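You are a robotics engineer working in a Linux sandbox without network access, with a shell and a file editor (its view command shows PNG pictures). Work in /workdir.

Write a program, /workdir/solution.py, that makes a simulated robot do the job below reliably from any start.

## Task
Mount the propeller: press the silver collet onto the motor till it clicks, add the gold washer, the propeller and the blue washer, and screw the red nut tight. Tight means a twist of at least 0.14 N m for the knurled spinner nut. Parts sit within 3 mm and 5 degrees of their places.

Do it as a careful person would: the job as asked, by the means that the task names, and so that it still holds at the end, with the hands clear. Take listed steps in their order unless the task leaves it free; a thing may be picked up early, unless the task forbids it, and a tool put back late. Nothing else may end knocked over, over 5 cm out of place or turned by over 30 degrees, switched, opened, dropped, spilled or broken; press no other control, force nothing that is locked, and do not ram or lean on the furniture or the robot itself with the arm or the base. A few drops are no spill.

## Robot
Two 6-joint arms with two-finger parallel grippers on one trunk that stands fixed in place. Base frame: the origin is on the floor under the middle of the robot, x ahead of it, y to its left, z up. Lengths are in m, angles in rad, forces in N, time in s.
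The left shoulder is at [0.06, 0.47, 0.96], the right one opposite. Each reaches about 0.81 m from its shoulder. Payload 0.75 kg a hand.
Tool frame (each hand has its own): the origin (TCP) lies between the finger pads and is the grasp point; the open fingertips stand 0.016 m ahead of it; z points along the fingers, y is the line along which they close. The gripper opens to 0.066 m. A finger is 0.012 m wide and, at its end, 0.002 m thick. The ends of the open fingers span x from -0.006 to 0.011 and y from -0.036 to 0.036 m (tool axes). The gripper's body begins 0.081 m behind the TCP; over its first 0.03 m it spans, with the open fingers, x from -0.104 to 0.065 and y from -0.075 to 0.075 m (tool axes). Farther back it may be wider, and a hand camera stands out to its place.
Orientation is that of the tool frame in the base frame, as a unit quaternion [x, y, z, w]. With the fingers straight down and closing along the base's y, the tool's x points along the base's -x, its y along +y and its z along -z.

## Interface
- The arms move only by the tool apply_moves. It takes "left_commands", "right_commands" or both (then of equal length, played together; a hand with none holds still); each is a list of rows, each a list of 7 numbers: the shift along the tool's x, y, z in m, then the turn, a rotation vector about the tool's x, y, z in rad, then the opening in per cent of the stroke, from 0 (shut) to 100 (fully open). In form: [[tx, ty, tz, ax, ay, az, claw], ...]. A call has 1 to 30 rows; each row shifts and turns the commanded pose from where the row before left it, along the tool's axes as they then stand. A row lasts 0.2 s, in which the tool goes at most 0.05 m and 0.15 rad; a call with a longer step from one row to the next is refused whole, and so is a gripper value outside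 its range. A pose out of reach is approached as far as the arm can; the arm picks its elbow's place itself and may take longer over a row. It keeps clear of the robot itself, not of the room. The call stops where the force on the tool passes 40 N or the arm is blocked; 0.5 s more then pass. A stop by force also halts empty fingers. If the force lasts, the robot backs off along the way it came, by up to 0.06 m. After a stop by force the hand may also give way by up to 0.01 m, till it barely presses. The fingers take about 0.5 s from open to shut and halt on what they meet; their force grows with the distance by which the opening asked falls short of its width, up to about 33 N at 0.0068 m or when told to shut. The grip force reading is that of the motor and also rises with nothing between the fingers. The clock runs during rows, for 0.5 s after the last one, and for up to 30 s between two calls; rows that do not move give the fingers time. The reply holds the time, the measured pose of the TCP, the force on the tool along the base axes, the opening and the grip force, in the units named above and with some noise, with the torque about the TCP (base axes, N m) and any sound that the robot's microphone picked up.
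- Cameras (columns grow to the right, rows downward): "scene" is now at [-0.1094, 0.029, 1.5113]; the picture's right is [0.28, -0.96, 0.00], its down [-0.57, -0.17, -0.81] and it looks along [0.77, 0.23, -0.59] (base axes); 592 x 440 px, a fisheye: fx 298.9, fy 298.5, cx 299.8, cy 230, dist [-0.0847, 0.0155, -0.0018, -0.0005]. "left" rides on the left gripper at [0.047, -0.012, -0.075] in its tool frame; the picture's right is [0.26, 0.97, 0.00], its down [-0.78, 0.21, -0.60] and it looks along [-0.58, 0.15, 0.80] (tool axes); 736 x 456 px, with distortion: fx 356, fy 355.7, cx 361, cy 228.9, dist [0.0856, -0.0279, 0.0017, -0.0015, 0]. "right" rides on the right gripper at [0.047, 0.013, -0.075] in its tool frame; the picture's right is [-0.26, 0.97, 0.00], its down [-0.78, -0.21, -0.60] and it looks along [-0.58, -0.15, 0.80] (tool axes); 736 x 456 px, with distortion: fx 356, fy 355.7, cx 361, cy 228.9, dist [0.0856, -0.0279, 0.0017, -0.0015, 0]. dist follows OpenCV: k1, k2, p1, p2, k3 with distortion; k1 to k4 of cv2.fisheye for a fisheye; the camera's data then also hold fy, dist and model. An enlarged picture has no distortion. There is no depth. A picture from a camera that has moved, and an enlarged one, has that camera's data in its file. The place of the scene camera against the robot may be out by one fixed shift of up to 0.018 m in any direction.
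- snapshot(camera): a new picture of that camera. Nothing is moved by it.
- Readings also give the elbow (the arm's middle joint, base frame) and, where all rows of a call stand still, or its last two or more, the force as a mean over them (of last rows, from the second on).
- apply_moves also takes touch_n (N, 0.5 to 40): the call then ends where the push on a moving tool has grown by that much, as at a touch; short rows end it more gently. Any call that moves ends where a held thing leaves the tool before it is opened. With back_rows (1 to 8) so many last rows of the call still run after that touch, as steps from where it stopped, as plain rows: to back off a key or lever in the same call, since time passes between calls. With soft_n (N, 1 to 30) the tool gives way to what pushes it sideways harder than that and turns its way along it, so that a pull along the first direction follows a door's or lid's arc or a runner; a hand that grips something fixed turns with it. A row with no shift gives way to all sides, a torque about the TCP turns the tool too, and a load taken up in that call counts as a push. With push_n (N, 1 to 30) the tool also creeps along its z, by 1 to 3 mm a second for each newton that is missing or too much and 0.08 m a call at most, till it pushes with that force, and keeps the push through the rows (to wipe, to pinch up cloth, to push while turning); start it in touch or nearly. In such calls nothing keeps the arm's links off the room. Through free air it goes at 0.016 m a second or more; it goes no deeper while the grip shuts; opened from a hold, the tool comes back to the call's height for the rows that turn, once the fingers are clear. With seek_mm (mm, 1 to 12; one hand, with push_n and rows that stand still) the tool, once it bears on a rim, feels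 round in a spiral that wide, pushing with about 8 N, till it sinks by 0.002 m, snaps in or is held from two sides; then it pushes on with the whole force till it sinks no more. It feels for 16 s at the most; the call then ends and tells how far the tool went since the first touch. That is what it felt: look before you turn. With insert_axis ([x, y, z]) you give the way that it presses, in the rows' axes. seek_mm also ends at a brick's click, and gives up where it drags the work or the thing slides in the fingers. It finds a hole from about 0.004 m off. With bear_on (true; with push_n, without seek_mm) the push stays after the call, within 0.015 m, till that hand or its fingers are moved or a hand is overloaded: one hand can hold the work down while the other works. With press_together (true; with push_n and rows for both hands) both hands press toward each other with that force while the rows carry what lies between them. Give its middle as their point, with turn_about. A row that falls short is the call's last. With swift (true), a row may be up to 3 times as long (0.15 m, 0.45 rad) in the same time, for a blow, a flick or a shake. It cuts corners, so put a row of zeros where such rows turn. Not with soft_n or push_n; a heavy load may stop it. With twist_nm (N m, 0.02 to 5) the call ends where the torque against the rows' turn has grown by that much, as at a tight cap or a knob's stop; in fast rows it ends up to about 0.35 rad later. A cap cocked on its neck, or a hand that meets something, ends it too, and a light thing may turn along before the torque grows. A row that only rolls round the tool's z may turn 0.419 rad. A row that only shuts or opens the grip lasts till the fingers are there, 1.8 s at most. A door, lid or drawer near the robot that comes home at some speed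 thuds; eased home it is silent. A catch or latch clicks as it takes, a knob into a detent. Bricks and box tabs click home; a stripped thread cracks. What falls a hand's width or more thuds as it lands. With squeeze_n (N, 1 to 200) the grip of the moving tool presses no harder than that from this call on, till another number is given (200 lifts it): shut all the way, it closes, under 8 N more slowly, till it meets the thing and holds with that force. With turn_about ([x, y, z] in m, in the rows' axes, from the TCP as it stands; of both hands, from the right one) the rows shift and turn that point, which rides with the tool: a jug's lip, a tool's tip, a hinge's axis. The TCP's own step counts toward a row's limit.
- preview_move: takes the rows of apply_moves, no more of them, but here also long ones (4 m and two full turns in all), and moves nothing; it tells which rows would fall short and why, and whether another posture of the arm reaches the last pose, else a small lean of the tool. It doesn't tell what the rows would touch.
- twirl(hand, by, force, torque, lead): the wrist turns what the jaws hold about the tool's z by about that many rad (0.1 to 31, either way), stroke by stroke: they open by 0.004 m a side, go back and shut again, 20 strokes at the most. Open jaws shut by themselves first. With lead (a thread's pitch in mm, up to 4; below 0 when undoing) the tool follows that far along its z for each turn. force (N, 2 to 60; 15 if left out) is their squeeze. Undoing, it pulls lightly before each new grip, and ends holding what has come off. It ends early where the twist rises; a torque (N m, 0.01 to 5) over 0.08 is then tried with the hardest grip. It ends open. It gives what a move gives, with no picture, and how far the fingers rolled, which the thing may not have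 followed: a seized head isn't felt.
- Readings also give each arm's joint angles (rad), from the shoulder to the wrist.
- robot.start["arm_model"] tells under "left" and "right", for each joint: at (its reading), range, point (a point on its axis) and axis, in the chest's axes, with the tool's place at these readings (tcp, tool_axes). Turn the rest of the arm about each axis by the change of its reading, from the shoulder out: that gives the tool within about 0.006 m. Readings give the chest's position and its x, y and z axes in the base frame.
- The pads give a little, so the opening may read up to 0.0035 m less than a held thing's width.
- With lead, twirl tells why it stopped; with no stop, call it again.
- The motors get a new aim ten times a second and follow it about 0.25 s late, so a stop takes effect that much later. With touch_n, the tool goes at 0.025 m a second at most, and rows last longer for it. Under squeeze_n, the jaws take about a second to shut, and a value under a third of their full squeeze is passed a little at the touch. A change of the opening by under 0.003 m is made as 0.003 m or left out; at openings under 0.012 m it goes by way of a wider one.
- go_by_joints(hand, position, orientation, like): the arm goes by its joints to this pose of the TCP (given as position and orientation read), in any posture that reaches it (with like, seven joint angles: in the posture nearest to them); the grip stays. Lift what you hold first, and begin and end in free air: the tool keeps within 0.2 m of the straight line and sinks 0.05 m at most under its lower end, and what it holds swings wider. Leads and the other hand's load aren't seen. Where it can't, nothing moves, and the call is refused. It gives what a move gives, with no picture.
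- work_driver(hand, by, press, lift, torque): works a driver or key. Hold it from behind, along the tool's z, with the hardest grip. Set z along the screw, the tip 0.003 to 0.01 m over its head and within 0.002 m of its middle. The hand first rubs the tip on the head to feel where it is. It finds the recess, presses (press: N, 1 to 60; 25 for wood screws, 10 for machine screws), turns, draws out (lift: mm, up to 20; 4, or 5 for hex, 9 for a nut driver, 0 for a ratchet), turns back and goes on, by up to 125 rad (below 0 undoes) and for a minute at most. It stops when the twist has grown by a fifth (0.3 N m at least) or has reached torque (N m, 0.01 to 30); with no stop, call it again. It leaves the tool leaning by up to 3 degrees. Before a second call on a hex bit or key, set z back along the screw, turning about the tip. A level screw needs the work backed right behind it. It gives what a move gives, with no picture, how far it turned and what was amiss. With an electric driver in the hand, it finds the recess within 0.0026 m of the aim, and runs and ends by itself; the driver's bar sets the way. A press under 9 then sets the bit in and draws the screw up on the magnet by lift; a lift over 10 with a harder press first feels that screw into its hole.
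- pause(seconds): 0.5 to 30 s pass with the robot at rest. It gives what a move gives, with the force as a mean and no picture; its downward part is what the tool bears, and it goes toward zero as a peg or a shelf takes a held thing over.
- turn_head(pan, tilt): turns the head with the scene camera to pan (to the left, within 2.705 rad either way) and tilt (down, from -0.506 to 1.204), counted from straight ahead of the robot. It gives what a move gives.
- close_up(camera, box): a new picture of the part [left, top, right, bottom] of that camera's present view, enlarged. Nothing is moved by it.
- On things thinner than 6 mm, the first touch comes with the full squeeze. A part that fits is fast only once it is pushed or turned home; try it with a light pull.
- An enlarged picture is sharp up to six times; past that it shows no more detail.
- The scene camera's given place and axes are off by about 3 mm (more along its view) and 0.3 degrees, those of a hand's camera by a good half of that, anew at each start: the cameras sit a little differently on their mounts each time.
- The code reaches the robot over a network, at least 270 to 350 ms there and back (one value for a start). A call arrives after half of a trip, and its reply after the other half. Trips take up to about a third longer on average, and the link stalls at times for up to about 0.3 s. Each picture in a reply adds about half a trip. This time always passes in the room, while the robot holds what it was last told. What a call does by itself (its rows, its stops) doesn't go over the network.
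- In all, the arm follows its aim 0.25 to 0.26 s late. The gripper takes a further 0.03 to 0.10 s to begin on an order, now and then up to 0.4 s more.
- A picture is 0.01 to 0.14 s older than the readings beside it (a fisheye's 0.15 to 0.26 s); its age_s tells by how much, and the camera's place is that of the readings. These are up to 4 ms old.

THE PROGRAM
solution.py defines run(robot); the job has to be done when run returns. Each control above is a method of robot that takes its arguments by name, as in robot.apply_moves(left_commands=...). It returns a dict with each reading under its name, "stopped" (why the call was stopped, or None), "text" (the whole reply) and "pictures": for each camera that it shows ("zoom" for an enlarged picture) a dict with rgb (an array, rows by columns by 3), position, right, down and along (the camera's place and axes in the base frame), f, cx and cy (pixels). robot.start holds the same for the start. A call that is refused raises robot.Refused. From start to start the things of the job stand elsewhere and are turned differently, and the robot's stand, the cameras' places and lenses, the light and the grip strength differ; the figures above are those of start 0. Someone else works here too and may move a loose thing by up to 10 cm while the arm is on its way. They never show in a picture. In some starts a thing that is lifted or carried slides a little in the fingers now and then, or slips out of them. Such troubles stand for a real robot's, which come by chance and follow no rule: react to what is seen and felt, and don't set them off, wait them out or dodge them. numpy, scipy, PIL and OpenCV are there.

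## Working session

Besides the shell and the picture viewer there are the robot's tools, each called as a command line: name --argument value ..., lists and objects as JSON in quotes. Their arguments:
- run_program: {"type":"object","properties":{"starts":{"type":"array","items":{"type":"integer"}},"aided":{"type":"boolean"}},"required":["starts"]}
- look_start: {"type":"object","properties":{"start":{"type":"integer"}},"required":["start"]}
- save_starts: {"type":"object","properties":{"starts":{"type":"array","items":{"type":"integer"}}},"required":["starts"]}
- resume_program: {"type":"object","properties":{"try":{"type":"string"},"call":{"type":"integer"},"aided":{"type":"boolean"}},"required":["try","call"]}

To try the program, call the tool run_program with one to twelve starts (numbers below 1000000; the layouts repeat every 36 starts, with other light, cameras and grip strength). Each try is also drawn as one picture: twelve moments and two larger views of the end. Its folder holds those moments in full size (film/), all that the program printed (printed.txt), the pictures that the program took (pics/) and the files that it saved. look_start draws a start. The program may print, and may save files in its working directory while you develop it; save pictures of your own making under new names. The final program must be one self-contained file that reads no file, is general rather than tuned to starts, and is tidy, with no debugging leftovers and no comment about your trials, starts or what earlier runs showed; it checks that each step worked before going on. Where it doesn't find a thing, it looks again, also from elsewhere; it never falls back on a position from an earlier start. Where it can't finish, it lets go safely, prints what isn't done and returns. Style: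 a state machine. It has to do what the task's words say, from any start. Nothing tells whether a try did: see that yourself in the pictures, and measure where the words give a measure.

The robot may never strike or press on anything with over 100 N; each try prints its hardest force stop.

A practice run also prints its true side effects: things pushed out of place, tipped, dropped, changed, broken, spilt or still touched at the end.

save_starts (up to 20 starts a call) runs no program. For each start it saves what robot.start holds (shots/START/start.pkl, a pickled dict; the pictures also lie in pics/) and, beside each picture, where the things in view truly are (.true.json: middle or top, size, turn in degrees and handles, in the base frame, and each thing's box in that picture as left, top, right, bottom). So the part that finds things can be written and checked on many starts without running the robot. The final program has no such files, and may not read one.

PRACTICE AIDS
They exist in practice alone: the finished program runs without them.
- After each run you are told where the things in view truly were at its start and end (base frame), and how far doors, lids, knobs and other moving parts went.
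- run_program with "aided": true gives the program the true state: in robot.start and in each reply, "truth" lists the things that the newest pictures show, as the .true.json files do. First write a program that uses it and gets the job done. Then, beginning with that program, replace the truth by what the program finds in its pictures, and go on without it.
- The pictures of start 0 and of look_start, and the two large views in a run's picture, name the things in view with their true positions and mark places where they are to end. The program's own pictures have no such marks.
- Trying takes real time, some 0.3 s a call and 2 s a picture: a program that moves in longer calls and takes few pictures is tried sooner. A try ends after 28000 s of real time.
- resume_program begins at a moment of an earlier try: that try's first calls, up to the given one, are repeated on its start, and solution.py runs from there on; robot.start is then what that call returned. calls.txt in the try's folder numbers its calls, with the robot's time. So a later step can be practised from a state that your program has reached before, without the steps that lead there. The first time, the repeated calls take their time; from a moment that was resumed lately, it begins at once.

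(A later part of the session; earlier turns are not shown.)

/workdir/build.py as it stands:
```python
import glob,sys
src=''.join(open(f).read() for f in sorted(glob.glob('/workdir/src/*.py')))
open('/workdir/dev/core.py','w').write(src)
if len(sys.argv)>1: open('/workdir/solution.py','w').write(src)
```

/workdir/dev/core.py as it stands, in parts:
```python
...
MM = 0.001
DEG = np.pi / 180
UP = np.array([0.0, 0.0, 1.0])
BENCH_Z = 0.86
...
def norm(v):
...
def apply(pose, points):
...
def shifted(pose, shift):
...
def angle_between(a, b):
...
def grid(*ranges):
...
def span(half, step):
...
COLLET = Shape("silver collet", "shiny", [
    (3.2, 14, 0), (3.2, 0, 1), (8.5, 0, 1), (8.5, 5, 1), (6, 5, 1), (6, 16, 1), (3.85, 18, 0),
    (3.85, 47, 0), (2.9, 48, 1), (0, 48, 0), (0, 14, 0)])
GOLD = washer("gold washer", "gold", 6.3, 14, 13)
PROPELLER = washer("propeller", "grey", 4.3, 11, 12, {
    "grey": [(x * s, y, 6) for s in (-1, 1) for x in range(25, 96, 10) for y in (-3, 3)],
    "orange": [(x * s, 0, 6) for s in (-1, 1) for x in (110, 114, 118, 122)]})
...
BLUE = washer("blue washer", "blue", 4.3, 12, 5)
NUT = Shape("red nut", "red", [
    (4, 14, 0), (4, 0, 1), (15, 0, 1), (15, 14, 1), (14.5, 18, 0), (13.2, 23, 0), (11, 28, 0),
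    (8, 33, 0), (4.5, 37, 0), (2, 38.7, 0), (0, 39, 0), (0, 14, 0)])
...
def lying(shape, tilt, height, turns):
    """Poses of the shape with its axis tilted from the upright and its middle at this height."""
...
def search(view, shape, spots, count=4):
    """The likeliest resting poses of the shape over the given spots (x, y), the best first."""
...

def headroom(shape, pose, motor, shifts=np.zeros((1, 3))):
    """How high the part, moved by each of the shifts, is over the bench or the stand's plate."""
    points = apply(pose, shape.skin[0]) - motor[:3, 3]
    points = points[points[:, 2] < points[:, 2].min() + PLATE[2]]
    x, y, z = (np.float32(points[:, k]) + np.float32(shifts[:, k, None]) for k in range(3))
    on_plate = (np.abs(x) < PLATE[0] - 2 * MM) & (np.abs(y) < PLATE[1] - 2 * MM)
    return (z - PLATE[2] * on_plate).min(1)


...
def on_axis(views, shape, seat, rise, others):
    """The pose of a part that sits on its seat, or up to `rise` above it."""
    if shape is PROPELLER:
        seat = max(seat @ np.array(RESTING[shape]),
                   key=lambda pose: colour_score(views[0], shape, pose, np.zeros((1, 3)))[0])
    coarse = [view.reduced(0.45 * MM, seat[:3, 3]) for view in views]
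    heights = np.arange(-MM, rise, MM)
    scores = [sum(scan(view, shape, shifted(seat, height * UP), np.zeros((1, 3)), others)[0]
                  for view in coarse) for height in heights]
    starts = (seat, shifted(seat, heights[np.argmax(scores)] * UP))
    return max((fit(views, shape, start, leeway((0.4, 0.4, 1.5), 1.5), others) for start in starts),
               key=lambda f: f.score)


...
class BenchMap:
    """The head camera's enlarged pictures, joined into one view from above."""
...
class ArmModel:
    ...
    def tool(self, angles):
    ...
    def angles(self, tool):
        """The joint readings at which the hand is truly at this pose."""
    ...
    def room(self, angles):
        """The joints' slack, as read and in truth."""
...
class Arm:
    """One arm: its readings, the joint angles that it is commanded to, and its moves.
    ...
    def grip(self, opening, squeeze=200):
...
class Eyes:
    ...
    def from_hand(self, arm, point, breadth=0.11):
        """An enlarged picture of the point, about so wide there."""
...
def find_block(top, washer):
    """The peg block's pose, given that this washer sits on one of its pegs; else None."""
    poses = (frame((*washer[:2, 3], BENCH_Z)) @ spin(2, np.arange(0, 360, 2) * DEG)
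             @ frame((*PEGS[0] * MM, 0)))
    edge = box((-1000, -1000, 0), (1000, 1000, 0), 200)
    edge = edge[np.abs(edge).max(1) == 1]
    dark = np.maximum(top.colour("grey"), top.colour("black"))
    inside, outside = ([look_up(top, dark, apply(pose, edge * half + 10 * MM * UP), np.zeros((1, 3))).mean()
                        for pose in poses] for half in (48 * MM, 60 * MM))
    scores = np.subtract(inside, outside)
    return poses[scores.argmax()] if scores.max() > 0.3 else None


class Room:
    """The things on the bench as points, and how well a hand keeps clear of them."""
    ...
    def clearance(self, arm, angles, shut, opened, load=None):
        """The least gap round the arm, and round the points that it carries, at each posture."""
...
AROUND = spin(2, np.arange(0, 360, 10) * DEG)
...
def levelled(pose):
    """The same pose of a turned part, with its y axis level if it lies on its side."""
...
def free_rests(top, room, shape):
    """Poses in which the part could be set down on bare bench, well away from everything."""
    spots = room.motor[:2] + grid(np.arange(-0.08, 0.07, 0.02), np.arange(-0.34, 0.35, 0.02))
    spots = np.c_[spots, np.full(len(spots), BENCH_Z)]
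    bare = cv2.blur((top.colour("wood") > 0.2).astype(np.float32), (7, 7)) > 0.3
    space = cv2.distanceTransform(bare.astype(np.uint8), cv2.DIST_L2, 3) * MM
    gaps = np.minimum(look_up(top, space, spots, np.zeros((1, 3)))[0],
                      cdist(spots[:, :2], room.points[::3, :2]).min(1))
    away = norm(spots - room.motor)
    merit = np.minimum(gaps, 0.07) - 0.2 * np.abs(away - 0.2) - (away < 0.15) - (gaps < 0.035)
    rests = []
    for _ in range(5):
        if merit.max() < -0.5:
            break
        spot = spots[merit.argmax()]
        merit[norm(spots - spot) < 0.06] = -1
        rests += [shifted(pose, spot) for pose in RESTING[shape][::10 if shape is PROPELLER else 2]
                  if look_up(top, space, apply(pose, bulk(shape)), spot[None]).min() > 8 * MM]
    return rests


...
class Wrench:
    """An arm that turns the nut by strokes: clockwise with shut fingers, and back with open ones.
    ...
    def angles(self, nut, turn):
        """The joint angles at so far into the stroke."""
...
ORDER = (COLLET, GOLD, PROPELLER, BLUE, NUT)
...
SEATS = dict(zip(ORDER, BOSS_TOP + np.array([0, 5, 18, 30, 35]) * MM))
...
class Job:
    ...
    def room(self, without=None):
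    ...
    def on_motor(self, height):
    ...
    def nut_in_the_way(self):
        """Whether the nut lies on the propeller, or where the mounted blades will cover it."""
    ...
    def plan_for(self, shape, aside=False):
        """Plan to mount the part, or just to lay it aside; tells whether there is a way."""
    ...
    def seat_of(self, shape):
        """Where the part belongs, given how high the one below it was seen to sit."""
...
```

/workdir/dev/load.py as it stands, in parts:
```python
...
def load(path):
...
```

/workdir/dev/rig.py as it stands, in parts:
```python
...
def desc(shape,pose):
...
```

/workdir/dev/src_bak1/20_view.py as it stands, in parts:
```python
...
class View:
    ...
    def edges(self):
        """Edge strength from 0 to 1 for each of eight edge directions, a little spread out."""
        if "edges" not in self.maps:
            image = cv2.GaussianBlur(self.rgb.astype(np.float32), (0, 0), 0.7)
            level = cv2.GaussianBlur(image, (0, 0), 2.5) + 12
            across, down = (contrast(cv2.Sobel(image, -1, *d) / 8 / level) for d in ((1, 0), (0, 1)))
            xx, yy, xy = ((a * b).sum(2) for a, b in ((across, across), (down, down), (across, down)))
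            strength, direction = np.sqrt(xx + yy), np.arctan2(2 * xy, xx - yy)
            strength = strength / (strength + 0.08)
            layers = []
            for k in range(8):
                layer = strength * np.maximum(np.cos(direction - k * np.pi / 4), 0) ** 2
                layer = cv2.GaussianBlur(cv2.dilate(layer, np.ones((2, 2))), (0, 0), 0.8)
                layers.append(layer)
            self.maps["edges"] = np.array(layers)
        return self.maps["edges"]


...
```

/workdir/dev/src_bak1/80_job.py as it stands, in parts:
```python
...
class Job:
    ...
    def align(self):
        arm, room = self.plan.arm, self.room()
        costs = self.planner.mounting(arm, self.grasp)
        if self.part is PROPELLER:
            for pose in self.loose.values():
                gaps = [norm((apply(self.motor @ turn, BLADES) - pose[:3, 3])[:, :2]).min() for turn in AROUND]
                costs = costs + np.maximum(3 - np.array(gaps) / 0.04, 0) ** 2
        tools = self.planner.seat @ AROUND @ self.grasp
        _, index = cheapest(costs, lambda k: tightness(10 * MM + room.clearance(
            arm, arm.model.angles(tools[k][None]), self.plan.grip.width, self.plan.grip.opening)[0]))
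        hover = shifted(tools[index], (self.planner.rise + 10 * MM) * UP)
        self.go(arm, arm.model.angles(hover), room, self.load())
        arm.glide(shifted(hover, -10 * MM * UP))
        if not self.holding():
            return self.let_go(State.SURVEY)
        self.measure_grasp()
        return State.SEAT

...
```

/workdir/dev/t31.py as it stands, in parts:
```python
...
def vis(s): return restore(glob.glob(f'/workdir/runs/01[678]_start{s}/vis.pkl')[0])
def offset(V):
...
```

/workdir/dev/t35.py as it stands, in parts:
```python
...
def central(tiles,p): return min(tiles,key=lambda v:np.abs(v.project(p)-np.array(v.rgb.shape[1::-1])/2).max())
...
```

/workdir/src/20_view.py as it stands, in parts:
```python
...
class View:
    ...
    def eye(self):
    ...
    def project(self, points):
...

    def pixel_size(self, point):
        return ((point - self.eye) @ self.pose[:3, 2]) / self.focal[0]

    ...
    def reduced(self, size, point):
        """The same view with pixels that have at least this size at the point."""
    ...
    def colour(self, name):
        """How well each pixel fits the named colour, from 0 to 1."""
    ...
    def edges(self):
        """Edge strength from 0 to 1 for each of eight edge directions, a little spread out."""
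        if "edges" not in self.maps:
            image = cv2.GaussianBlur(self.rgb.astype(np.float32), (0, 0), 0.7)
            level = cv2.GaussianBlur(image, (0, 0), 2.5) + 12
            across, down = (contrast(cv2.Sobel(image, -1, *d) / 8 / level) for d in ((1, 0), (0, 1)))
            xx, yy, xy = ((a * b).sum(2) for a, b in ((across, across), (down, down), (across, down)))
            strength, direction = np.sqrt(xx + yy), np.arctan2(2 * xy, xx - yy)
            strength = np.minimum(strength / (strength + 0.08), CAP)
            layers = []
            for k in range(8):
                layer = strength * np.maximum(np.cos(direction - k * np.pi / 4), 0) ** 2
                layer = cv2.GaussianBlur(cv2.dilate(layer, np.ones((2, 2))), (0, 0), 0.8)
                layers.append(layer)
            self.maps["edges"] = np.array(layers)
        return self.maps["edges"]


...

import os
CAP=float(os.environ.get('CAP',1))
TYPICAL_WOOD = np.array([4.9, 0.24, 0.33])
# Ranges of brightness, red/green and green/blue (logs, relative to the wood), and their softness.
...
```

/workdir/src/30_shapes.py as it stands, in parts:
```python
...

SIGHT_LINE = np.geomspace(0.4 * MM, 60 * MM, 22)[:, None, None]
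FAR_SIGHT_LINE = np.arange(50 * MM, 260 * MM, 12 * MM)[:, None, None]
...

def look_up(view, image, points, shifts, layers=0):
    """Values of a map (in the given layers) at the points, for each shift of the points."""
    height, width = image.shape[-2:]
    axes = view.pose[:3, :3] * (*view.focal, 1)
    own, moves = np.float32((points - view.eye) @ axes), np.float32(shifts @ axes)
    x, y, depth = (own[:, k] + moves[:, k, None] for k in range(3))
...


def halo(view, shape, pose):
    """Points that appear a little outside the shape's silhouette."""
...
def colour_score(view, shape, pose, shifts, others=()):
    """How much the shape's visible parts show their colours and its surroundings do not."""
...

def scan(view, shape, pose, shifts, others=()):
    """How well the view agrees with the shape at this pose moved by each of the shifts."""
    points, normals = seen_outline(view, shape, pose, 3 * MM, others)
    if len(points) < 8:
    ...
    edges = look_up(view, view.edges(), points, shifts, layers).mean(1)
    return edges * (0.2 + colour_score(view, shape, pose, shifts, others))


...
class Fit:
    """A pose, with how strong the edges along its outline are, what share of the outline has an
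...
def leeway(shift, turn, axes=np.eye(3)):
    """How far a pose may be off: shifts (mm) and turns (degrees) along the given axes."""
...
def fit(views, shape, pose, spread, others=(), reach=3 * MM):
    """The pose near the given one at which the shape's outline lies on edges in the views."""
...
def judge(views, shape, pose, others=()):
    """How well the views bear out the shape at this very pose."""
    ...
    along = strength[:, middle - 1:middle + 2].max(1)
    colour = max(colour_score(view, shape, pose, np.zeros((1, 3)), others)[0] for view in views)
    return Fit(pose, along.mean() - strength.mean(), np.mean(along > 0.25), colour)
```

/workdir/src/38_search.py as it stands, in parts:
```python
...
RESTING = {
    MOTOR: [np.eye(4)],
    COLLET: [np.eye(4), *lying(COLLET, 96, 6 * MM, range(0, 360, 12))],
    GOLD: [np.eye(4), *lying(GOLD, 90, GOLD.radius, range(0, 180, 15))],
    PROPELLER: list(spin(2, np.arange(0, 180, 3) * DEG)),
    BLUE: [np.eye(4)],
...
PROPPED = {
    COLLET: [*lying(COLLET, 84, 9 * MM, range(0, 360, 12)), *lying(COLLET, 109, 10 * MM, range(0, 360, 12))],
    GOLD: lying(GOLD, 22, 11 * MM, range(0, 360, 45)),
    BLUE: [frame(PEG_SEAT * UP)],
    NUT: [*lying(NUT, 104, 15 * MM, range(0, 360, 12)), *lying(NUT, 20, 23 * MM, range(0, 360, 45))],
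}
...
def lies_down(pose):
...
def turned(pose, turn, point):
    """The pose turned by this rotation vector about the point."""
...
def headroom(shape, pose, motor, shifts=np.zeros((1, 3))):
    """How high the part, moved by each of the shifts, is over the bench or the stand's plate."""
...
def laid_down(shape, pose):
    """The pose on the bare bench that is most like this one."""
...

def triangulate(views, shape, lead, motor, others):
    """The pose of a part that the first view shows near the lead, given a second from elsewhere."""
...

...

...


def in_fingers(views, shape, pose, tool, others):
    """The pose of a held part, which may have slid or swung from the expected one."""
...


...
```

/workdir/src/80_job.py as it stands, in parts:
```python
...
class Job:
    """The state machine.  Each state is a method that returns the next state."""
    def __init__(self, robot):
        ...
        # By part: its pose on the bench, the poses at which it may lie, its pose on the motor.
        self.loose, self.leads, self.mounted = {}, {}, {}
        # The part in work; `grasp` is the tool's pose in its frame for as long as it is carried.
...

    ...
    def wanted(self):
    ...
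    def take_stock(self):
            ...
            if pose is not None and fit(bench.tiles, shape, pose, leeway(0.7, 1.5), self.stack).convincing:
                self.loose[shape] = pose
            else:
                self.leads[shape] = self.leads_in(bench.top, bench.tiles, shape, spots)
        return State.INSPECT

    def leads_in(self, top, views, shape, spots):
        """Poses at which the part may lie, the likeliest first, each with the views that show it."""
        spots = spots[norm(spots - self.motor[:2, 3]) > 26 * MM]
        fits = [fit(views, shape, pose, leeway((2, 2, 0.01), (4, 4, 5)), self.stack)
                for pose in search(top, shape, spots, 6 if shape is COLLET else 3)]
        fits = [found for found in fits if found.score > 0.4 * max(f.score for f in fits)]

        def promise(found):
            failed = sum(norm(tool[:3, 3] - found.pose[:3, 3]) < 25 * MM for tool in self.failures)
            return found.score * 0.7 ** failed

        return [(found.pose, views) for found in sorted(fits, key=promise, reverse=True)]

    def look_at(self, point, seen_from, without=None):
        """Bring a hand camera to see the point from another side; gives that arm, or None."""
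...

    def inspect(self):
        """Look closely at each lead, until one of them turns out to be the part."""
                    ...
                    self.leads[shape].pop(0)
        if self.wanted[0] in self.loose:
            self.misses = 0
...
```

View /workdir/v/a.png

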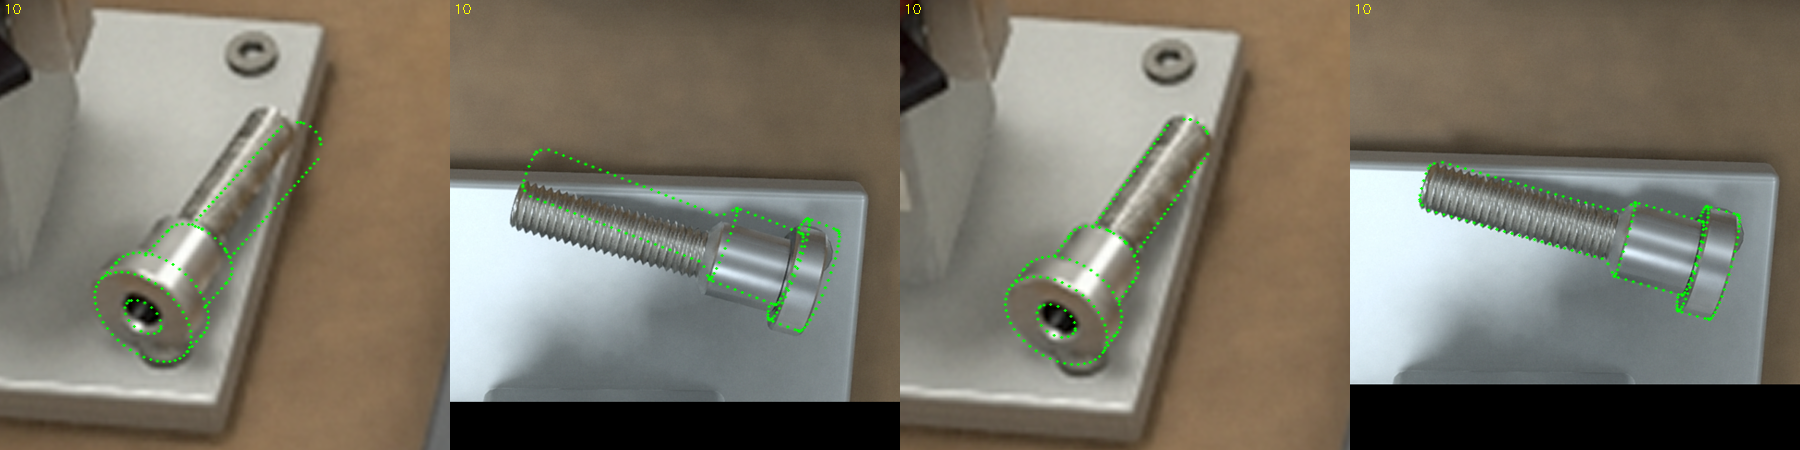

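```bash
cd /workdir/dev; cat > t39.py <<'E'
from t35 import *
s=10
V=vis(s); oth=[(MOTOR,V['motor'])]
l=[l for l in V['looks'] if l[0]==COLLET.name and (l[2] is None or l[2])][0]
views=[central(V['tiles'],apply(l[1],COLLET.middle)),l[3]]
tp=shifted(core.lying(COLLET,96,14*MM,(-12,))[0],(.4426,.212,BENCH_Z))
fp=shifted(core.lying(COLLET,109,17.5*MM,(0,))[0],(.4367,.2099,BENCH_Z))
fq=shifted(core.lying(COLLET,84,19*MM,(180,))[0],(.4353,.2054,BENCH_Z))
Z=np.zeros((1,3))
for cap in(1,.5,.4,.3):
  core.CAP=cap
  for px in(.8,.6,.45):
    C=[v.reduced(px*MM,tp[:3,3]) for v in views]
    print(cap,px,*[np.round([x for c in C for col in [colour_score(c,COLLET,p,Z,oth)[0]] for x in (scan(c,COLLET,p,Z,oth)[0]/(.2+col),col)],2).tolist() for p in(tp,fp,fq)])
E
python3 t39.py
```

```text
1 0.8 [0.38999998569488525, 0.25, 0.3400000035762787, 0.5] [0.33000001311302185, 0.30000001192092896, 0.3799999952316284, 0.5] [0.3100000023841858, 0.3100000023841858, 0.2800000011920929, 0.8600000143051147]
1 0.6 [0.38999998569488525, 0.25999999046325684, 0.3499999940395355, 0.49000000953674316] [0.3199999928474426, 0.30000001192092896, 0.3499999940395355, 0.5099999904632568] [0.28999999165534973, 0.33000001311302185, 0.25, 0.8399999737739563]
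1 0.45 [0.4099999964237213, 0.25999999046325684, 0.3799999952316284, 0.49000000953674316] [0.28999999165534973, 0.3100000023841858, 0.3400000035762787, 0.5199999809265137] [0.2800000011920929, 0.3100000023841858, 0.2199999988079071, 0.8399999737739563]
0.5 0.8 [0.3199999928474426, 0.25, 0.28999999165534973, 0.5] [0.2800000011920929, 0.30000001192092896, 0.2800000011920929, 0.5] [0.25, 0.3100000023841858, 0.2199999988079071, 0.8600000143051147]
0.5 0.6 [0.33000001311302185, 0.25999999046325684, 0.30000001192092896, 0.49000000953674316] [0.27000001072883606, 0.30000001192092896, 0.27000001072883606, 0.5099999904632568] [0.23999999463558197, 0.33000001311302185, 0.20000000298023224, 0.8399999737739563]
0.5 0.45 [0.3400000035762787, 0.25999999046325684, 0.3199999928474426, 0.49000000953674316] [0.25999999046325684, 0.3100000023841858, 0.25999999046325684, 0.5199999809265137] [0.23999999463558197, 0.3100000023841858, 0.1899999976158142, 0.8399999737739563]
0.4 0.8 [0.27000001072883606, 0.25, 0.23999999463558197, 0.5] [0.23000000417232513, 0.30000001192092896, 0.23000000417232513, 0.5] [0.20000000298023224, 0.3100000023841858, 0.18000000715255737, 0.8600000143051147]
0.4 0.6 [0.2800000011920929, 0.25999999046325684, 0.25, 0.49000000953674316] [0.23000000417232513, 0.30000001192092896, 0.2199999988079071, 0.5099999904632568] [0.20000000298023224, 0.33000001311302185, 0.17000000178813934, 0.8399999737739563]
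0.4 0.45 [0.2800000011920929, 0.25999999046325684, 0.27000001072883606, 0.49000000953674316] [0.2199999988079071, 0.3100000023841858, 0.2199999988079071, 0.5199999809265137] [0.20000000298023224, 0.3100000023841858, 0.1599999964237213, 0.8399999737739563]
0.3 0.8 [0.20999999344348907, 0.25, 0.1899999976158142, 0.5] [0.17000000178813934, 0.30000001192092896, 0.18000000715255737, 0.5] [0.15000000596046448, 0.3100000023841858, 0.14000000059604645, 0.8600000143051147]
0.3 0.6 [0.20999999344348907, 0.25999999046325684, 0.20000000298023224, 0.49000000953674316] [0.17000000178813934, 0.30000001192092896, 0.17000000178813934, 0.5099999904632568] [0.15000000596046448, 0.33000001311302185, 0.12999999523162842, 0.8399999737739563]
0.3 0.45 [0.2199999988079071, 0.25999999046325684, 0.20999999344348907, 0.49000000953674316] [0.17000000178813934, 0.3100000023841858, 0.17000000178813934, 0.5199999809265137] [0.15000000596046448, 0.3100000023841858, 0.12999999523162842, 0.8399999737739563]
```

```bash
cd /workdir; python3 - <<'E'
p='src/30_shapes.py'; s=open(p).read()
s=s.replace('''def scan(view, shape, pose, shifts, others=()):
    """How well the view agrees with the shape at this pose moved by each of the shifts."""''','''def scan(view, shape, pose, shifts, others=(), colourless=0.2):
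    """How well the view agrees with the shape at this pose moved by each of the shifts."""''')
s=s.replace("return edges * (0.2 + colour_score(view, shape, pose, shifts, others))","return edges * (colourless + colour_score(view, shape, pose, shifts, others))")
open(p,'w').write(s)
p='src/38_search.py'; s=open(p).read()
a=s.index('def triangulate('); b=s.index('def in_fingers(')
new='''def shortlist(views, shape, poses, shifts, motor, others, count):
    """Each pose moved by the shift that suits it best in the views; only the best few of them."""
    found = []
    for pose in poses:
        scores = sum(scan(view, shape, pose, shifts, others, colourless=0.8) for view in views)
        scores *= headroom(shape, pose, motor, shifts) > -2 * MM
        for _ in range(2):
            best = shifts[scores.argmax()]
            found.append((scores.max(), shifted(pose, best)))
            scores[norm(shifts - best) < 5 * MM] = 0
    return [pose for _, pose in sorted(found, key=lambda entry: -entry[0])[:count]]


def triangulate(views, shape, lead, motor, others):
    """The pose of a part that the first view shows near the lead, given a second from elsewhere."""
    middle = apply(lead, shape.middle)
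    ray = (views[0].eye - middle) / (views[0].eye - middle)[2]
    if shape is PROPELLER:
        poses, reach = [laid_down(shape, lead)], 4 * MM
    else:
        poses = [shifted(pose, (*middle[:2], BENCH_Z)) for pose in RESTING[shape] + PROPPED[shape]]
        poses = [shifted(p, (apply(p, shape.middle) - middle)[2] * ray * (1, 1, 0)) for p in poses]
        reach = 16 * MM
    shifts = grid(span(reach, 2 * MM), span(reach, 2 * MM), [0])
    shifts = np.vstack([shifts + rise * ray for rise in np.arange(0, 16 * MM, 2.5 * MM)])
    coarse, fine = ([view.reduced(size * MM, middle) for view in views] for size in (0.8, 0.45))
    poses = shortlist(coarse, shape, poses, shifts, motor, others, 20)
    poses = [turned(pose, turn * UP, apply(pose, shape.middle))
             for pose in poses for turn in (span(4 * DEG, 4 * DEG) if lies_down(pose) else [0])]
    poses = shortlist(fine, shape, poses, grid(*[span(1.4 * MM, 0.7 * MM)] * 3), motor, others, 4)

    def merit(found):
        return found.score * (headroom(shape, found.pose, motor)[0] > -2 * MM)

    spread = leeway(1, (10, 10, 0) if shape is GOLD else 5)
    best = max((fit(views, shape, pose, spread, others) for pose in poses), key=merit)
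    flat = fit(views, shape, laid_down(shape, best.pose), leeway((1.5, 1.5, 0.3), (0.5, 0.5, 4)), others)
    if merit(flat) > 0.85 * merit(best):
        best = flat
    return judge(views[1:], shape, best.pose, others) if merit(best) > 0 else Fit(lead)


'''
open(p,'w').write(s[:a]+new+s[b:])
E
python3 build.py; cd dev; for c in 1 0.45; do echo CAP $c; CAP=$c python3 t38.py; done
```

```text
CAP 1
T
('T', 10, 0.14, 0.25, 0.84, 0.59, 4.4, 8.54)
('T', 4, 0.15, 0.21, 0.82, 0.87, -0.13, 0.2)
('T', 5, 0.19, 0.22, 0.91, 0.87, -1.14, -0.24)
('T', 11, 0.23, 0.25, 0.99, 0.74, -0.19, 0.46)
('T', 12, 0.23, 0.25, 0.99, 0.74, -0.22, -0.29)
('T', 17, 0.23, 0.22, 0.97, 0.92, -0.47, -0.39)
err
('T', 5, 0.19, 0.22, 0.91, 0.87, -1.14, -0.24)
('T', 10, 0.14, 0.25, 0.84, 0.59, 4.4, 8.54)
F
('F', 32, 0.06, 0.18, 0.69, 0.46, 32.49, -90.54)
('F', 10, 0.05, 0.2, 0.59, 0.53, 3.15, 7.93)
('F', 12, 0.05, 0.18, 0.56, 0.76, 13.7, -1.14)
('F', 21, 0.05, 0.12, 0.7, 0.65, 18.66, -13.17)
('F', 31, 0.04, 0.11, 0.77, 0.44, 4.14, -9.56)
maxcov 0.77
CAP 0.45
T
('T', 10, 0.13, 0.24, 0.84, 0.6, 2.6, 8.81)
('T', 4, 0.15, 0.21, 0.82, 0.87, -0.13, 0.2)
('T', 5, 0.19, 0.22, 0.91, 0.87, -1.14, -0.24)
('T', 11, 0.23, 0.25, 0.99, 0.74, -0.19, 0.46)
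('T', 12, 0.23, 0.25, 0.99, 0.74, -0.22, -0.29)
('T', 17, 0.23, 0.22, 0.97, 0.92, -0.47, -0.39)
err
('T', 5, 0.19, 0.22, 0.91, 0.87, -1.14, -0.24)
('T', 10, 0.13, 0.24, 0.84, 0.6, 2.6, 8.81)
F
('F', 10, 0.08, 0.23, 0.64, 0.63, 8.19, -8.4)
('F', 1, 0.07, 0.2, 0.59, 0.84, 17.49, -18.48)
('F', 12, 0.05, 0.17, 0.58, 0.71, 8.06, 2.99)
('F', 14, 0.05, 0.14, 0.77, 0.39, 32.27, -94.0)
('F', 31, 0.04, 0.11, 0.76, 0.46, 4.39, -8.9)
maxcov 0.77
```

```bash
cd /workdir/dev; cat > t39.py <<'E'
from t35 import *
s=10
V=vis(s); oth=[(MOTOR,V['motor'])]
l=[l for l in V['looks'] if l[0]==COLLET.name and (l[2] is None or l[2])][0]
views=[central(V['tiles'],apply(l[1],COLLET.middle)),l[3]]
print('lead',desc(COLLET,l[1]),V['motor'][:3,3]*1e3)
tp=shifted(core.lying(COLLET,96,14*MM,(-12,))[0],(.4426,.212,BENCH_Z)); print(headroom(COLLET,tp,V['motor'])*1e3)
s0=core.shortlist
def sl(views,shape,poses,*a):
    r=s0(views,shape,poses,*a); print([desc(shape,p) for p in r[:12]]); return r
core.shortlist=sl
f=triangulate(views,COLLET,l[1],V['motor'],oth); print(desc(COLLET,f.pose))
E
CAP=0.45 python3 t39.py
```

```text
lead 431.0 205.7 6.0 tilt 94.0@-173 [450.7 259.1 860. ]
[-0.2]
['436.7 209.9 17.5 tilt 109.0@0', '434.7 207.9 17.5 tilt 109.0@-12', '432.2 208.3 22.5 tilt 109.0@0', '440.3 207.2 13.5 tilt 96.0@-24', '440.3 207.2 13.5 tilt 96.0@-12', '436.0 208.4 16.0 tilt 96.0@0', '431.8 209.6 18.5 tilt 96.0@0', '435.8 205.6 18.5 tilt 96.0@-12', '437.6 204.2 16.5 tilt 84.0@180', '431.6 208.2 16.5 tilt 84.0@0', '435.8 205.6 18.5 tilt 96.0@-24', '438.9 206.7 15.0 tilt 109.0@-12']
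['436.0 209.2 16.8 tilt 109.0@4', '441.7 208.6 13.5 tilt 96.0@-20', '435.4 207.9 16.8 tilt 109.0@-16', '441.0 208.6 13.5 tilt 96.0@-16']
436.5 208.9 16.6 tilt 104.8@1
```

```bash
cd /workdir; sed -i 's/        reach = 16 \* MM/        reach = max(shape.height \/ 2, 12 * MM)/' src/38_search.py; python3 build.py; cd dev; for c in 1 0.45; do echo CAP $c; CAP=$c python3 t38.py; done
```

```text
CAP 1
T
('T', 4, 0.15, 0.21, 0.82, 0.87, -0.13, 0.2)
('T', 5, 0.19, 0.22, 0.91, 0.87, -1.14, -0.24)
('T', 10, 0.21, 0.31, 0.99, 0.5, -0.03, -0.33)
('T', 11, 0.23, 0.25, 0.99, 0.74, -0.19, 0.46)
('T', 12, 0.23, 0.25, 0.99, 0.74, -0.22, -0.29)
('T', 17, 0.23, 0.22, 0.97, 0.92, -0.47, -0.39)
err
('T', 5, 0.19, 0.22, 0.91, 0.87, -1.14, -0.24)
F
('F', 10, 0.08, 0.23, 0.64, 0.63, 8.19, -8.4)
('F', 12, 0.05, 0.18, 0.56, 0.76, 13.7, -1.14)
('F', 21, 0.05, 0.12, 0.7, 0.65, 18.66, -13.17)
('F', 4, 0.04, 0.15, 0.53, 0.67, 7.79, -13.09)
('F', 21, 0.04, 0.17, 0.54, 0.53, 10.74, 4.33)
maxcov 0.77
CAP 0.45
T
('T', 4, 0.15, 0.21, 0.82, 0.87, -0.13, 0.2)
('T', 5, 0.19, 0.22, 0.91, 0.87, -1.14, -0.24)
('T', 10, 0.22, 0.32, 0.99, 0.5, -0.14, -0.13)
('T', 11, 0.23, 0.25, 0.99, 0.74, -0.19, 0.46)
('T', 12, 0.23, 0.25, 0.99, 0.74, -0.22, -0.29)
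('T', 17, 0.23, 0.22, 0.97, 0.92, -0.47, -0.39)
err
('T', 5, 0.19, 0.22, 0.91, 0.87, -1.14, -0.24)
F
('F', 1, 0.08, 0.18, 0.73, 0.65, 17.37, -10.83)
('F', 10, 0.08, 0.23, 0.64, 0.63, 8.19, -8.4)
('F', 12, 0.05, 0.17, 0.58, 0.71, 8.06, 2.99)
('F', 14, 0.05, 0.14, 0.77, 0.39, 32.27, -94.0)
('F', 21, 0.05, 0.13, 0.69, 0.58, 9.36, 8.4)
maxcov 0.77
```

```bash
cd /workdir; python3 - <<'E'
p='src/20_view.py'; s=open(p).read()
s=s.replace("strength = np.minimum(strength / (strength + 0.08), CAP)","strength = strength / (strength + 0.08)")
s=s.replace("import os\nCAP=float(os.environ.get('CAP',1))\n","")
open(p,'w').write(s)
p='src/80_job.py'; s=open(p).read()
a=s.index('    def leads_in('); b=s.index('    def look_at(')
s=s[:a]+'''    def leads_in(self, top, views, shape, spots):
        """Poses at which the part may lie, the likeliest first, each with a view that shows it."""
        spots = spots[norm(spots - self.motor[:2, 3]) > 26 * MM]
        leads = []
        for pose in search(top, shape, spots, 12 if shape is COLLET else 3):
            found = fit(views, shape, pose, leeway((2, 2, 0.01), (4, 4, 5)), self.stack)
            alone = look_up(top, top.colour("wood"), halo(top, shape, found.pose)).mean()
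            failed = sum(norm(tool[:3, 3] - found.pose[:3, 3]) < 25 * MM for tool in self.failures)
            view = min(views, key=lambda v: v.off_centre(pose[:3, 3]))
            leads.append((found.score * (0.5 + alone ** 2) * 0.7 ** failed, found.pose, view))
        leads.sort(key=lambda lead: -lead[0])
        return [(pose, view) for promise, pose, view in leads[:7] if promise > 0.15 * leads[0][0]]

'''+s[b:]
a=s.index('    def inspect('); b=s.index('        if self.wanted[0] in self.loose:')
s=s[:a]+'''    def identify(self, shape):
        """Look closely at each lead, until one of them is surely the part; gives the best fit."""
        best = Fit(np.eye(4))
        while self.leads[shape] and best.score < 0.14:
            pose, view = self.leads[shape].pop(0)
            middle = apply(pose, shape.middle)
            arm = self.look_at(middle, view.eye, pose)
            if arm:
                views = [view, self.eyes.from_hand(arm, middle, 0.14)]
                found = triangulate(views, shape, pose, self.motor, self.stack)
                best = max(best, found, key=lambda f: f.score)
        return best

    def inspect(self):
        for shape in self.wanted:
            found = self.identify(shape)
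            if found.score > 0.09:
                self.loose[shape], self.leads[shape] = levelled(found.pose), []
                if shape is BLUE and found.pose[2, 3] > BENCH_Z + 14 * MM:
                    self.block = find_block(self.eyes.map.top, found.pose)
'''+s[b:]
s=s.replace("arm = self.look_at(middle, view.eye, pose)","arm = self.look_at(middle, view.eye, shape)")
s=s.replace("self.loose, self.leads, self.mounted = {}, {}, {}","self.loose, self.leads, self.mounted = {}, collections.defaultdict(list), {}")
s=s.replace('''                self.loose[shape] = pose
            else:
                self.leads''','''                self.loose[shape] = pose
            else:
                self.leads''')
open(p,'w').write(s)
p='src/20_view.py'; s=open(p).read()
s=s.replace('''    def pixel_size(self''','''    def off_centre(self, point):
        return np.abs(self.project(point) / self.rgb.shape[1::-1] - 0.5).max()

    def pixel_size(self''')
open(p,'w').write(s)
import re,glob
for p in glob.glob('src/*.py'):
    s=open(p).read(); o=s
    s=s.replace("def look_up(view, image, points, shifts, layers=0):","def look_up(view, image, points, shifts=UNMOVED, layers=0):")
    s=s.replace("shifts=np.zeros((1, 3))","shifts=UNMOVED").replace("np.zeros((1, 3)), others","UNMOVED, others")
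    s=s.replace("10 * MM * UP), np.zeros((1, 3)))","10 * MM * UP))").replace("space, spots, np.zeros((1, 3)))","space, spots)").replace("pose, np.zeros((1, 3)))","pose, UNMOVED)")
    s=s.replace("SIGHT_LINE = np.geomspace","UNMOVED = np.zeros((1, 3))\nSIGHT_LINE = np.geomspace",1) if p.endswith('30_shapes.py') else s
    if s!=o: open(p,'w').write(s)
E
grep -n "zeros((1, 3))\|UNMOVED" src/*.py; python3 build.py; cd dev; cat > t40.py <<'E'
from t35 import *
import types
def one(s):
    V=vis(s); j=Job.__new__(Job); j.motor=V['motor']; j.mounted={}; j.failures=[]
    bench=BenchMap(V['tiles']); spots=j.motor[:2,3]+grid(np.arange(-0.2,0.15,2*MM),np.arange(-0.42,0.42,2*MM)); out=[]; t=time.time()
    for n,sh in NAMES.items():
        L=j.leads_in(bench.top,bench.tiles,sh,spots); c=np.array(V['truth'][n]['centre'])-offset(V)
        d=[norm((apply(p,sh.middle)-c)[:2]) for p,_ in L]
        k=[i for i,x in enumerate(d) if x<0.022]
        out.append(f"{k[0] if k else 'MISS'}/{len(L)}")
    print(s,*out,f'{time.time()-t:.0f}s',flush=True)
if __name__=='__main__': Pool(2).map(one,range(36),1)
E
python3 t40.py | sort -n
```

```text
src/30_shapes.py:75:UNMOVED = np.zeros((1, 3))
src/30_shapes.py:102:def look_up(view, image, points, shifts=UNMOVED, layers=0):
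src/30_shapes.py:274:    colour = max(colour_score(view, shape, pose, UNMOVED, others)[0] for view in views)
src/38_search.py:71:def headroom(shape, pose, motor, shifts=UNMOVED):
src/38_search.py:150:                   key=lambda pose: colour_score(views[0], shape, pose, UNMOVED)[0])
src/38_search.py:153:    scores = [sum(scan(view, shape, shifted(seat, height * UP), UNMOVED, others)[0]
0 0/7 0/2 0/1 0/2 0/3 11s
1 0/7 0/1 0/1 0/2 0/3 11s
2 0/7 0/1 0/1 0/2 0/2 11s
3 0/3 0/1 0/1 0/2 0/3 9s
4 0/5 0/1 0/1 0/2 0/3 12s
5 0/7 0/3 0/1 0/2 0/3 10s
6 0/6 0/1 0/1 0/2 0/2 11s
7 0/7 0/1 0/1 0/2 0/3 10s
8 0/2 0/1 0/1 0/2 0/3 11s
9 0/7 0/1 0/1 0/2 0/3 11s
10 1/7 0/3 0/1 0/2 0/2 9s
11 0/7 0/2 0/1 0/2 0/3 10s
12 0/2 0/1 0/1 0/2 0/3 11s
13 0/6 0/3 0/1 0/2 0/3 10s
14 0/7 0/1 0/1 0/1 0/3 12s
15 0/1 0/1 0/2 0/2 0/2 10s
16 0/4 0/3 0/1 0/2 0/3 11s
17 0/5 0/3 0/1 0/2 0/3 12s
18 0/7 0/2 0/1 0/2 0/2 11s
19 0/7 0/1 0/1 0/2 0/3 11s
20 0/4 0/1 0/1 0/2 0/2 12s
21 0/7 0/3 0/2 0/2 0/3 10s
22 0/5 0/3 0/1 0/2 0/3 9s
23 0/7 0/2 0/1 0/2 0/3 11s
24 0/1 0/1 0/2 0/2 0/2 11s
25 0/5 0/1 0/1 0/2 0/3 11s
26 0/4 0/1 0/2 0/2 0/3 12s
27 0/7 0/3 0/1 0/2 0/3 11s
28 0/7 0/1 0/1 0/2 0/3 10s
29 0/7 0/1 0/1 0/2 0/3 10s
30 0/7 0/3 0/1 0/2 0/3 11s
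31 0/7 0/1 0/1 0/2 0/3 10s
32 0/6 0/1 0/2 0/2 0/2 10s
33 0/2 0/3 0/1 0/2 0/2 9s
34 0/7 0/1 0/1 0/2 0/3 11s
35 0/7 0/2 0/1 0/2 0/3 12s
```

```bash
cd /workdir/dev; time python3 t35.py | sort -n
```

```text
0 blue 0.71 silv 0.29(e [-5.6 -0.3 -0.4] dt -0 T96) F0.00 F0.01 gold 0.62 prop 0.34 red 0.53 19s
1 blue 0.65 silv 0.34 F0.01 F0.01 gold 0.58 prop 0.32(e [ 0.1 -0.1 -0.4] dt -4 T5) red 0.46 18s
2 blue 0.70 silv 0.28 F0.02 F0.00 gold 0.56 prop 0.32 red 0.51 19s
3 blue 0.70(e [0.  0.  0.5] dt 3 T0) silv 0.27 F0.01 F0.04 gold 0.63 prop 0.36 red 0.50 18s
4 blue 0.67 silv 0.15 F0.04 F0.01 gold 0.61 prop 0.35 red 0.46 18s
5 blue 0.65 silv 0.19 F0.01 F0.00 gold 0.55 prop 0.31 red 0.48 19s
6 blue 0.67 silv 0.35 F0.03 F0.01 gold 0.61 prop 0.39 red 0.50 18s
7 blue 0.64 silv 0.36 F0.01 silv 0.24 gold 0.58 prop 0.37 red 0.41 19s
8 blue 0.67 silv 0.27 F0.00 F0.01 gold 0.54 prop 0.35 red 0.46 19s
9 blue 0.70 F0.01 F0.03 silv 0.28 gold 0.51 prop 0.42 red 0.52 20s
10 blue 0.69 F0.08 F0.01 F0.01 silv 0.21 gold 0.62 prop 0.36 red 0.50 24s
11 blue 0.64(e [0.  0.  0.3] dt 3 T0) silv 0.23 F0.02 F0.03 gold 0.53 prop 0.39 red 0.40 21s
12 blue 0.57 silv 0.23 F0.05 gold 0.50 prop 0.35 red 0.37 16s
13 blue 0.61(e [0.  0.  0.4] dt 4 T0) silv 0.21 F0.01 F0.05 gold 0.56 prop 0.35 red 0.46 21s
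14 blue 0.61(e [0.  0.  0.2] dt 3 T0) silv 0.24 F0.03 F0.02 gold 0.52 prop 0.35 red 0.37 20s
15 blue 0.59 silv 0.25 gold 0.53 prop 0.37 red 0.40 11s
16 blue 0.66 silv 0.29 F0.00 F0.01 gold 0.60 prop 0.36 red 0.47 20s
17 blue 0.62 silv 0.23 F0.01 F0.02 gold 0.54 prop 0.36 red 0.46 20s
18 blue 0.63 F0.03 F0.02 F0.01 F0.03 silv 0.29 gold 0.55 prop 0.34 red 0.45 27s
19 blue 0.65 silv 0.31 F0.00 F0.00 gold 0.55 prop 0.40 red 0.52 red 0.51 22s
20 blue 0.63 silv 0.21 F0.01 gold 0.57 prop 0.33 red 0.40 15s
21 blue 0.59 silv 0.29 F0.05 F0.04 gold 0.55 prop 0.32 red 0.53(e [ 5.5 -1.3 -0.2] dt 0 T90) 20s
22 blue 0.63 silv 0.27 F0.01 F0.06 gold 0.52 prop 0.31 red 0.42 20s
23 blue 0.63 silv 0.30 F0.02 F0.00 gold 0.58 prop 0.46(e [2.6 0.6 0.5] dt 9 T0) red 0.43 19s
24 blue 0.63(e [0.  0.  0.1] dt 3 T0) silv 0.18 F0.02 gold 0.54 prop 0.32 red 0.41 15s
25 blue 0.63(e [0.  0.  0.6] dt 3 T0) silv 0.29 F0.00 F0.00 gold 0.55 prop 0.38 red 0.37 20s
26 blue 0.65 silv 0.27 F0.01 F0.04 gold 0.60 prop 0.43(e [-1.3  0.1  0.2] dt 6 T0) red 0.53 20s
27 blue 0.65 F0.03 F0.01 silv 0.24 gold 0.60 prop 0.41 red 0.44 21s
28 blue 0.65 silv 0.31 F0.03 F0.05 gold 0.59 prop 0.33 red 0.47 21s
29 blue 0.66 F0.03 silv 0.27 F0.03 gold 0.51 prop 0.39 red 0.37 20s
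30 blue 0.64(e [0.  0.  0.3] dt 3 T0) silv 0.32 F0.01 F0.01 gold 0.57 prop 0.33 red 0.50 20s
31 blue 0.63 silv 0.32 F0.04 F0.03 gold 0.54 prop 0.38 red 0.43 20s
32 blue 0.66(e [0.  0.  0.5] dt 3 T0) silv 0.28 F0.00 F0.02 gold 0.60 prop 0.42 red 0.51 20s
33 blue 0.57 silv 0.25 F0.01 F0.00 gold 0.55 prop 0.38 red 0.40 20s
34 blue 0.67 silv 0.35 F0.00 F0.00 gold 0.59 prop 0.33 red 0.49 19s
35 blue 0.69 silv 0.31 F0.01 F0.01 F0.00 gold 0.62 prop 0.39 red 0.48 20s
real	5m55.571s
user	11m11.778s
sys	0m21.167s
```

```bash
cd /workdir; python3 - <<'E'
p='src/38_search.py'; s=open(p).read()
s=s.replace("    spread = leeway(1, (10, 10, 0) if shape is GOLD else 5)\n","    spread = leeway(1, {GOLD: 8, PROPELLER: 1.5, BLUE: 1.5}.get(shape, 5))\n")
open(p,'w').write(s)
E
python3 build.py; cd dev; cat > t41.py <<'E'
from t35 import *
import types
R=pickle.load(open('tri.pkl','rb'))
def job(s):
    V=vis(s); j=Job.__new__(Job); j.motor=V['motor']; j.mounted={}; j.failures=[]; j.leads={}; j.nut=None; j.loose={}; j.block=None
    j.arms=[]
    for m,side in zip(V['models'],('left','right')):
        a=Arm.__new__(Arm); a.model=m; a.side=side; a.shoulder=m.shoulder; a.outward=1 if side=='left' else -1; j.arms.append(a)
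    bench=BenchMap(V['tiles']); j.eyes=types.SimpleNamespace(map=bench,wide=types.SimpleNamespace(eye=V['tiles'][0].eye))
    best={}
    for name,true,pose,sup,col in R[s]:
        if (true is None or true) and sup>best.get(name,0): best[name]=sup; j.loose[SH[name]]=levelled(pose)
    j.block=find_block(bench.top,j.loose[BLUE])
    return j,V
def one(s):
    j,V=job(s); out=[]; t=time.time()
    bl=V['truth'].get('peg block')
    if j.block is None: out.append('NOBLOCK')
    elif bl and norm(j.block[:2,3]+offset(V)[:2]-bl['centre'][:2])>0.008: out.append('BADBLOCK')
    for sh in ORDER:
        if sh is PROPELLER and j.nut_in_the_way():
            j.plan_for(NUT,aside=True); out.append(f'[aside {j.plan.cost:.1f}]')
            if j.plan.relay is not None: j.loose[NUT]=levelled(j.plan.relay)
        j.plan_for(sh); p=j.plan
        if p.arm is None: out.append(f'{sh.name.split()[0][:4]} NONE')
        else:
            tool=p.origin@p.grasp; gap=j.planner.room.clearance(p.arm,p.arm.model.angles(tool[None]),p.grip.width,p.grip.opening)[0]
            out.append(f"{sh.name.split()[0][:4]} {p.cost:.1f}{p.arm.side[0]}{p.grip.lean/DEG:.0f}"+('R' if p.relay is not None else '')+(f'(gap {gap*1e3:.1f})' if gap<2*MM else ''))
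        del j.loose[sh]; j.mounted[sh]=j.on_motor(SEATS[sh])
    j.mounted.pop(NUT); swept=[(PROPELLER,j.mounted[PROPELLER]@turn) for turn in AROUND[:18:2]]
    w=Wrench.best(j.arms,Room(j.motor,None,swept),j.seat_of(NUT))
    print(s,' | '.join(out),f'| wr {w.arm.side[0]} {w.sweep/DEG:.0f} lean {angle_between(w.grasp[:3,2],-UP)/DEG:.0f}' if w else 'NOWRENCH',f'{time.time()-t:.0f}s',flush=True)
if __name__=='__main__': Pool(2).map(one,[int(x) for x in sys.argv[1:]] or range(36),1)
E
time python3 t41.py | sort -n
```

```text
0 silv 4.1l55(gap 0.9) | gold 1.0l-35 | prop 1.1l-40 | blue 0.0l-35 | red 0.9r-55 | wr l 125 lean 40 1s
1 silv 8.1r-100R(gap 1.1) | gold 0.8l-20 | prop 0.7l-40 | blue 0.0l-35 | red 5.3r55 | wr l 135 lean 30 2s
2 silv 7.9r-100R(gap 1.0) | gold 1.0l-35 | prop 1.0l-40 | blue 0.0r-35 | red 0.7r-55 | wr l 125 lean 30 2s
3 silv 3.3l-45(gap 0.6) | gold 0.9l-40 | [aside 0.2] | prop 1.0l-40 | blue 0.0l-35 | red 0.2l-35 | wr l 320 lean 0 2s
4 silv 3.3l-55(gap 0.6) | gold 1.0l-35 | [aside 1.5] | prop 1.1l-40 | blue 0.0l-35 | red 0.4l-50 | wr l 320 lean 0 2s
5 silv 13.9r55R(gap 0.2) | gold 0.3l-15 | prop 1.0l-40 | blue 0.0l-35 | red 0.2r80R | wr l 160 lean 20 3s
6 silv 7.5l-100R(gap 1.4) | gold 1.0l-20 | prop 1.0l-40 | blue 0.0l-40 | red 0.7r130R | wr l 150 lean 20 3s
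7 silv 18.8l-55(gap -2.7) | gold 1.0l-40 | [aside 0.5] | prop 0.9l-40 | blue 0.0l-35 | red 0.4l-35 | wr l 315 lean 0 3s
8 silv 2.9r-45(gap 0.9) | gold 1.0r-35 | prop 1.0l-40 | blue 0.0r-35 | red 4.0r-90R(gap 1.0) | wr l 145 lean 20 3s
9 silv 3.1l-55(gap 0.9) | gold 1.0r-35 | prop 1.1l-40 | blue 0.0r-35 | red 0.1r-50 | wr l 125 lean 30 1s
10 silv NONE | gold 1.0l-35 | prop 0.9l0 | blue 0.0l-35 | red 0.1l-35 | wr l 320 lean 0 2s
11 silv 7.3r80R | gold 1.0r-35 | [aside 0.1] | prop 1.1l-40 | blue 0.0r-35 | red 0.1r-50 | wr r 125 lean 30 3s
12 silv 4.0r55(gap 1.1) | gold 1.0l-35 | prop 1.0l-40 | blue 0.0l-45 | red 5.2r55 | wr l 130 lean 30 1s
13 silv 3.0l-55(gap 0.8) | gold 1.0l-35 | [aside 3.2] | prop 0.9l-40 | blue 0.0l-35 | red 0.4l-35 | wr l 320 lean 0 2s
14 silv 7.8r-100R(gap 1.0) | gold 1.0r-35 | [aside 0.2] | prop 2.1r35 | blue 0.0r-35 | red 0.2r-45 | wr r 315 lean 0 3s
15 silv 7.7l-100R(gap 1.2) | gold 0.9l0 | [aside 0.2] | prop 1.0l0 | blue 0.0l-35 | red 0.0l-40 | wr l 325 lean 10 3s
16 silv 3.3l-45(gap 0.6) | gold 1.1r-40 | prop 1.4l-40 | blue 0.0r-35 | red 0.8r-55 | wr r 320 lean 0 2s
17 silv 4.1r55(gap 0.8) | gold 1.5r-40 | [aside 0.6] | prop 1.0l-40 | blue 0.0r-40 | red 0.2r-55 | wr l 150 lean 20 2s
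18 silv 8.1r-100R(gap 0.8) | gold 1.0r-40 | prop 1.1l-40 | blue 0.0r-35 | red 0.5r-50 | wr r 125 lean 30 2s
19 silv 7.6r-100R(gap 1.2) | gold 1.0l-35 | prop 1.0l-40 | blue 0.0l-40 | red 0.7l-55 | wr l 170 lean 20 2s
20 silv 4.3r55(gap 0.7) | gold 1.0l-35 | prop 1.2l-5 | blue 0.0l-35 | red 0.9r-55 | wr l 315 lean 0 1s
21 silv 15.3l-55(gap -0.9) | gold 1.1r-35 | prop 1.7r-35 | blue 0.0r-35 | red 0.3l100R | wr r 125 lean 30 4s
22 silv 10.3r110R(gap 0.6) | gold 1.0l-35 | prop 1.1l-40 | blue 0.0l-35 | red 0.4l-35 | wr l 320 lean 0 2s
23 silv 14.5r-45R(gap -0.1) | gold 1.0l-40 | prop 1.5l-10 | blue 0.0l-35 | red 1.1r-40R | wr l 320 lean 0 3s
24 silv 3.4l-50(gap 0.5) | gold 1.0r-35 | prop 1.1l-40 | blue 0.0r-35 | red 1.4r-55 | wr l 120 lean 30 1s
25 silv 7.5r90R(gap 1.4) | gold 1.0r-40 | [aside 2.7] | prop 1.0l-40 | blue 0.0r-35 | red 0.2r-50 | wr l 170 lean 20 3s
26 silv 7.5r-100R(gap 1.3) | gold 0.9l-40 | [aside 0.1] | prop 2.1l-20(gap 1.9) | blue 0.0r-35 | red 0.5r-55 | wr l 125 lean 30 3s
27 silv 5.8l-100R | gold 1.0l-30 | prop 1.1l-25 | blue 0.2l-40 | red 0.6l-80R | wr l 125 lean 30 4s
28 silv 3.9r-45(gap 0.8) | gold 1.0r-35 | [aside 0.1] | prop 0.9l-40 | blue 0.0r-35 | red 0.1r-50 | wr l 130 lean 30 2s
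29 silv 6.6r100R | gold 1.0r-35 | prop 1.0l-40 | blue 0.0l-35 | red 0.1r-110R | wr l 125 lean 30 3s
30 silv 9.2r-80R(gap 1.5) | gold 1.0l-40 | prop 1.0l0 | blue 0.0l-35 | red 0.2r-120R | wr l 320 lean 0 5s
31 silv 3.5r-55(gap 0.5) | gold 1.0l-40 | prop 1.0l-40 | blue 0.0l-35 | red 3.3r-50 | wr l 320 lean 0 1s
32 silv 7.6l-100R(gap 1.2) | gold 1.0l-40 | prop 1.2l-35 | blue 0.0r-45 | red 0.6l-110R | wr l 100 lean 50 3s
33 silv 8.1l90R(gap 0.9) | gold 1.2r-45 | prop 1.1l-40 | blue 0.0r-45 | red 0.6r-55 | wr l 125 lean 30 3s
34 silv 17.8r-55(gap -1.8) | gold 1.0r-35 | prop 0.9l-35 | blue 0.0l-35 | red 0.2r-55 | wr l 125 lean 30 2s
35 silv 3.4l-50(gap 0.5) | gold 1.0l-35 | [aside 0.1] | prop 1.0l0 | blue 0.0l-35 | red 0.1l-35 | wr l 320 lean 0 2s
real	1m34.196s
user	2m54.412s
sys	0m9.796s
```

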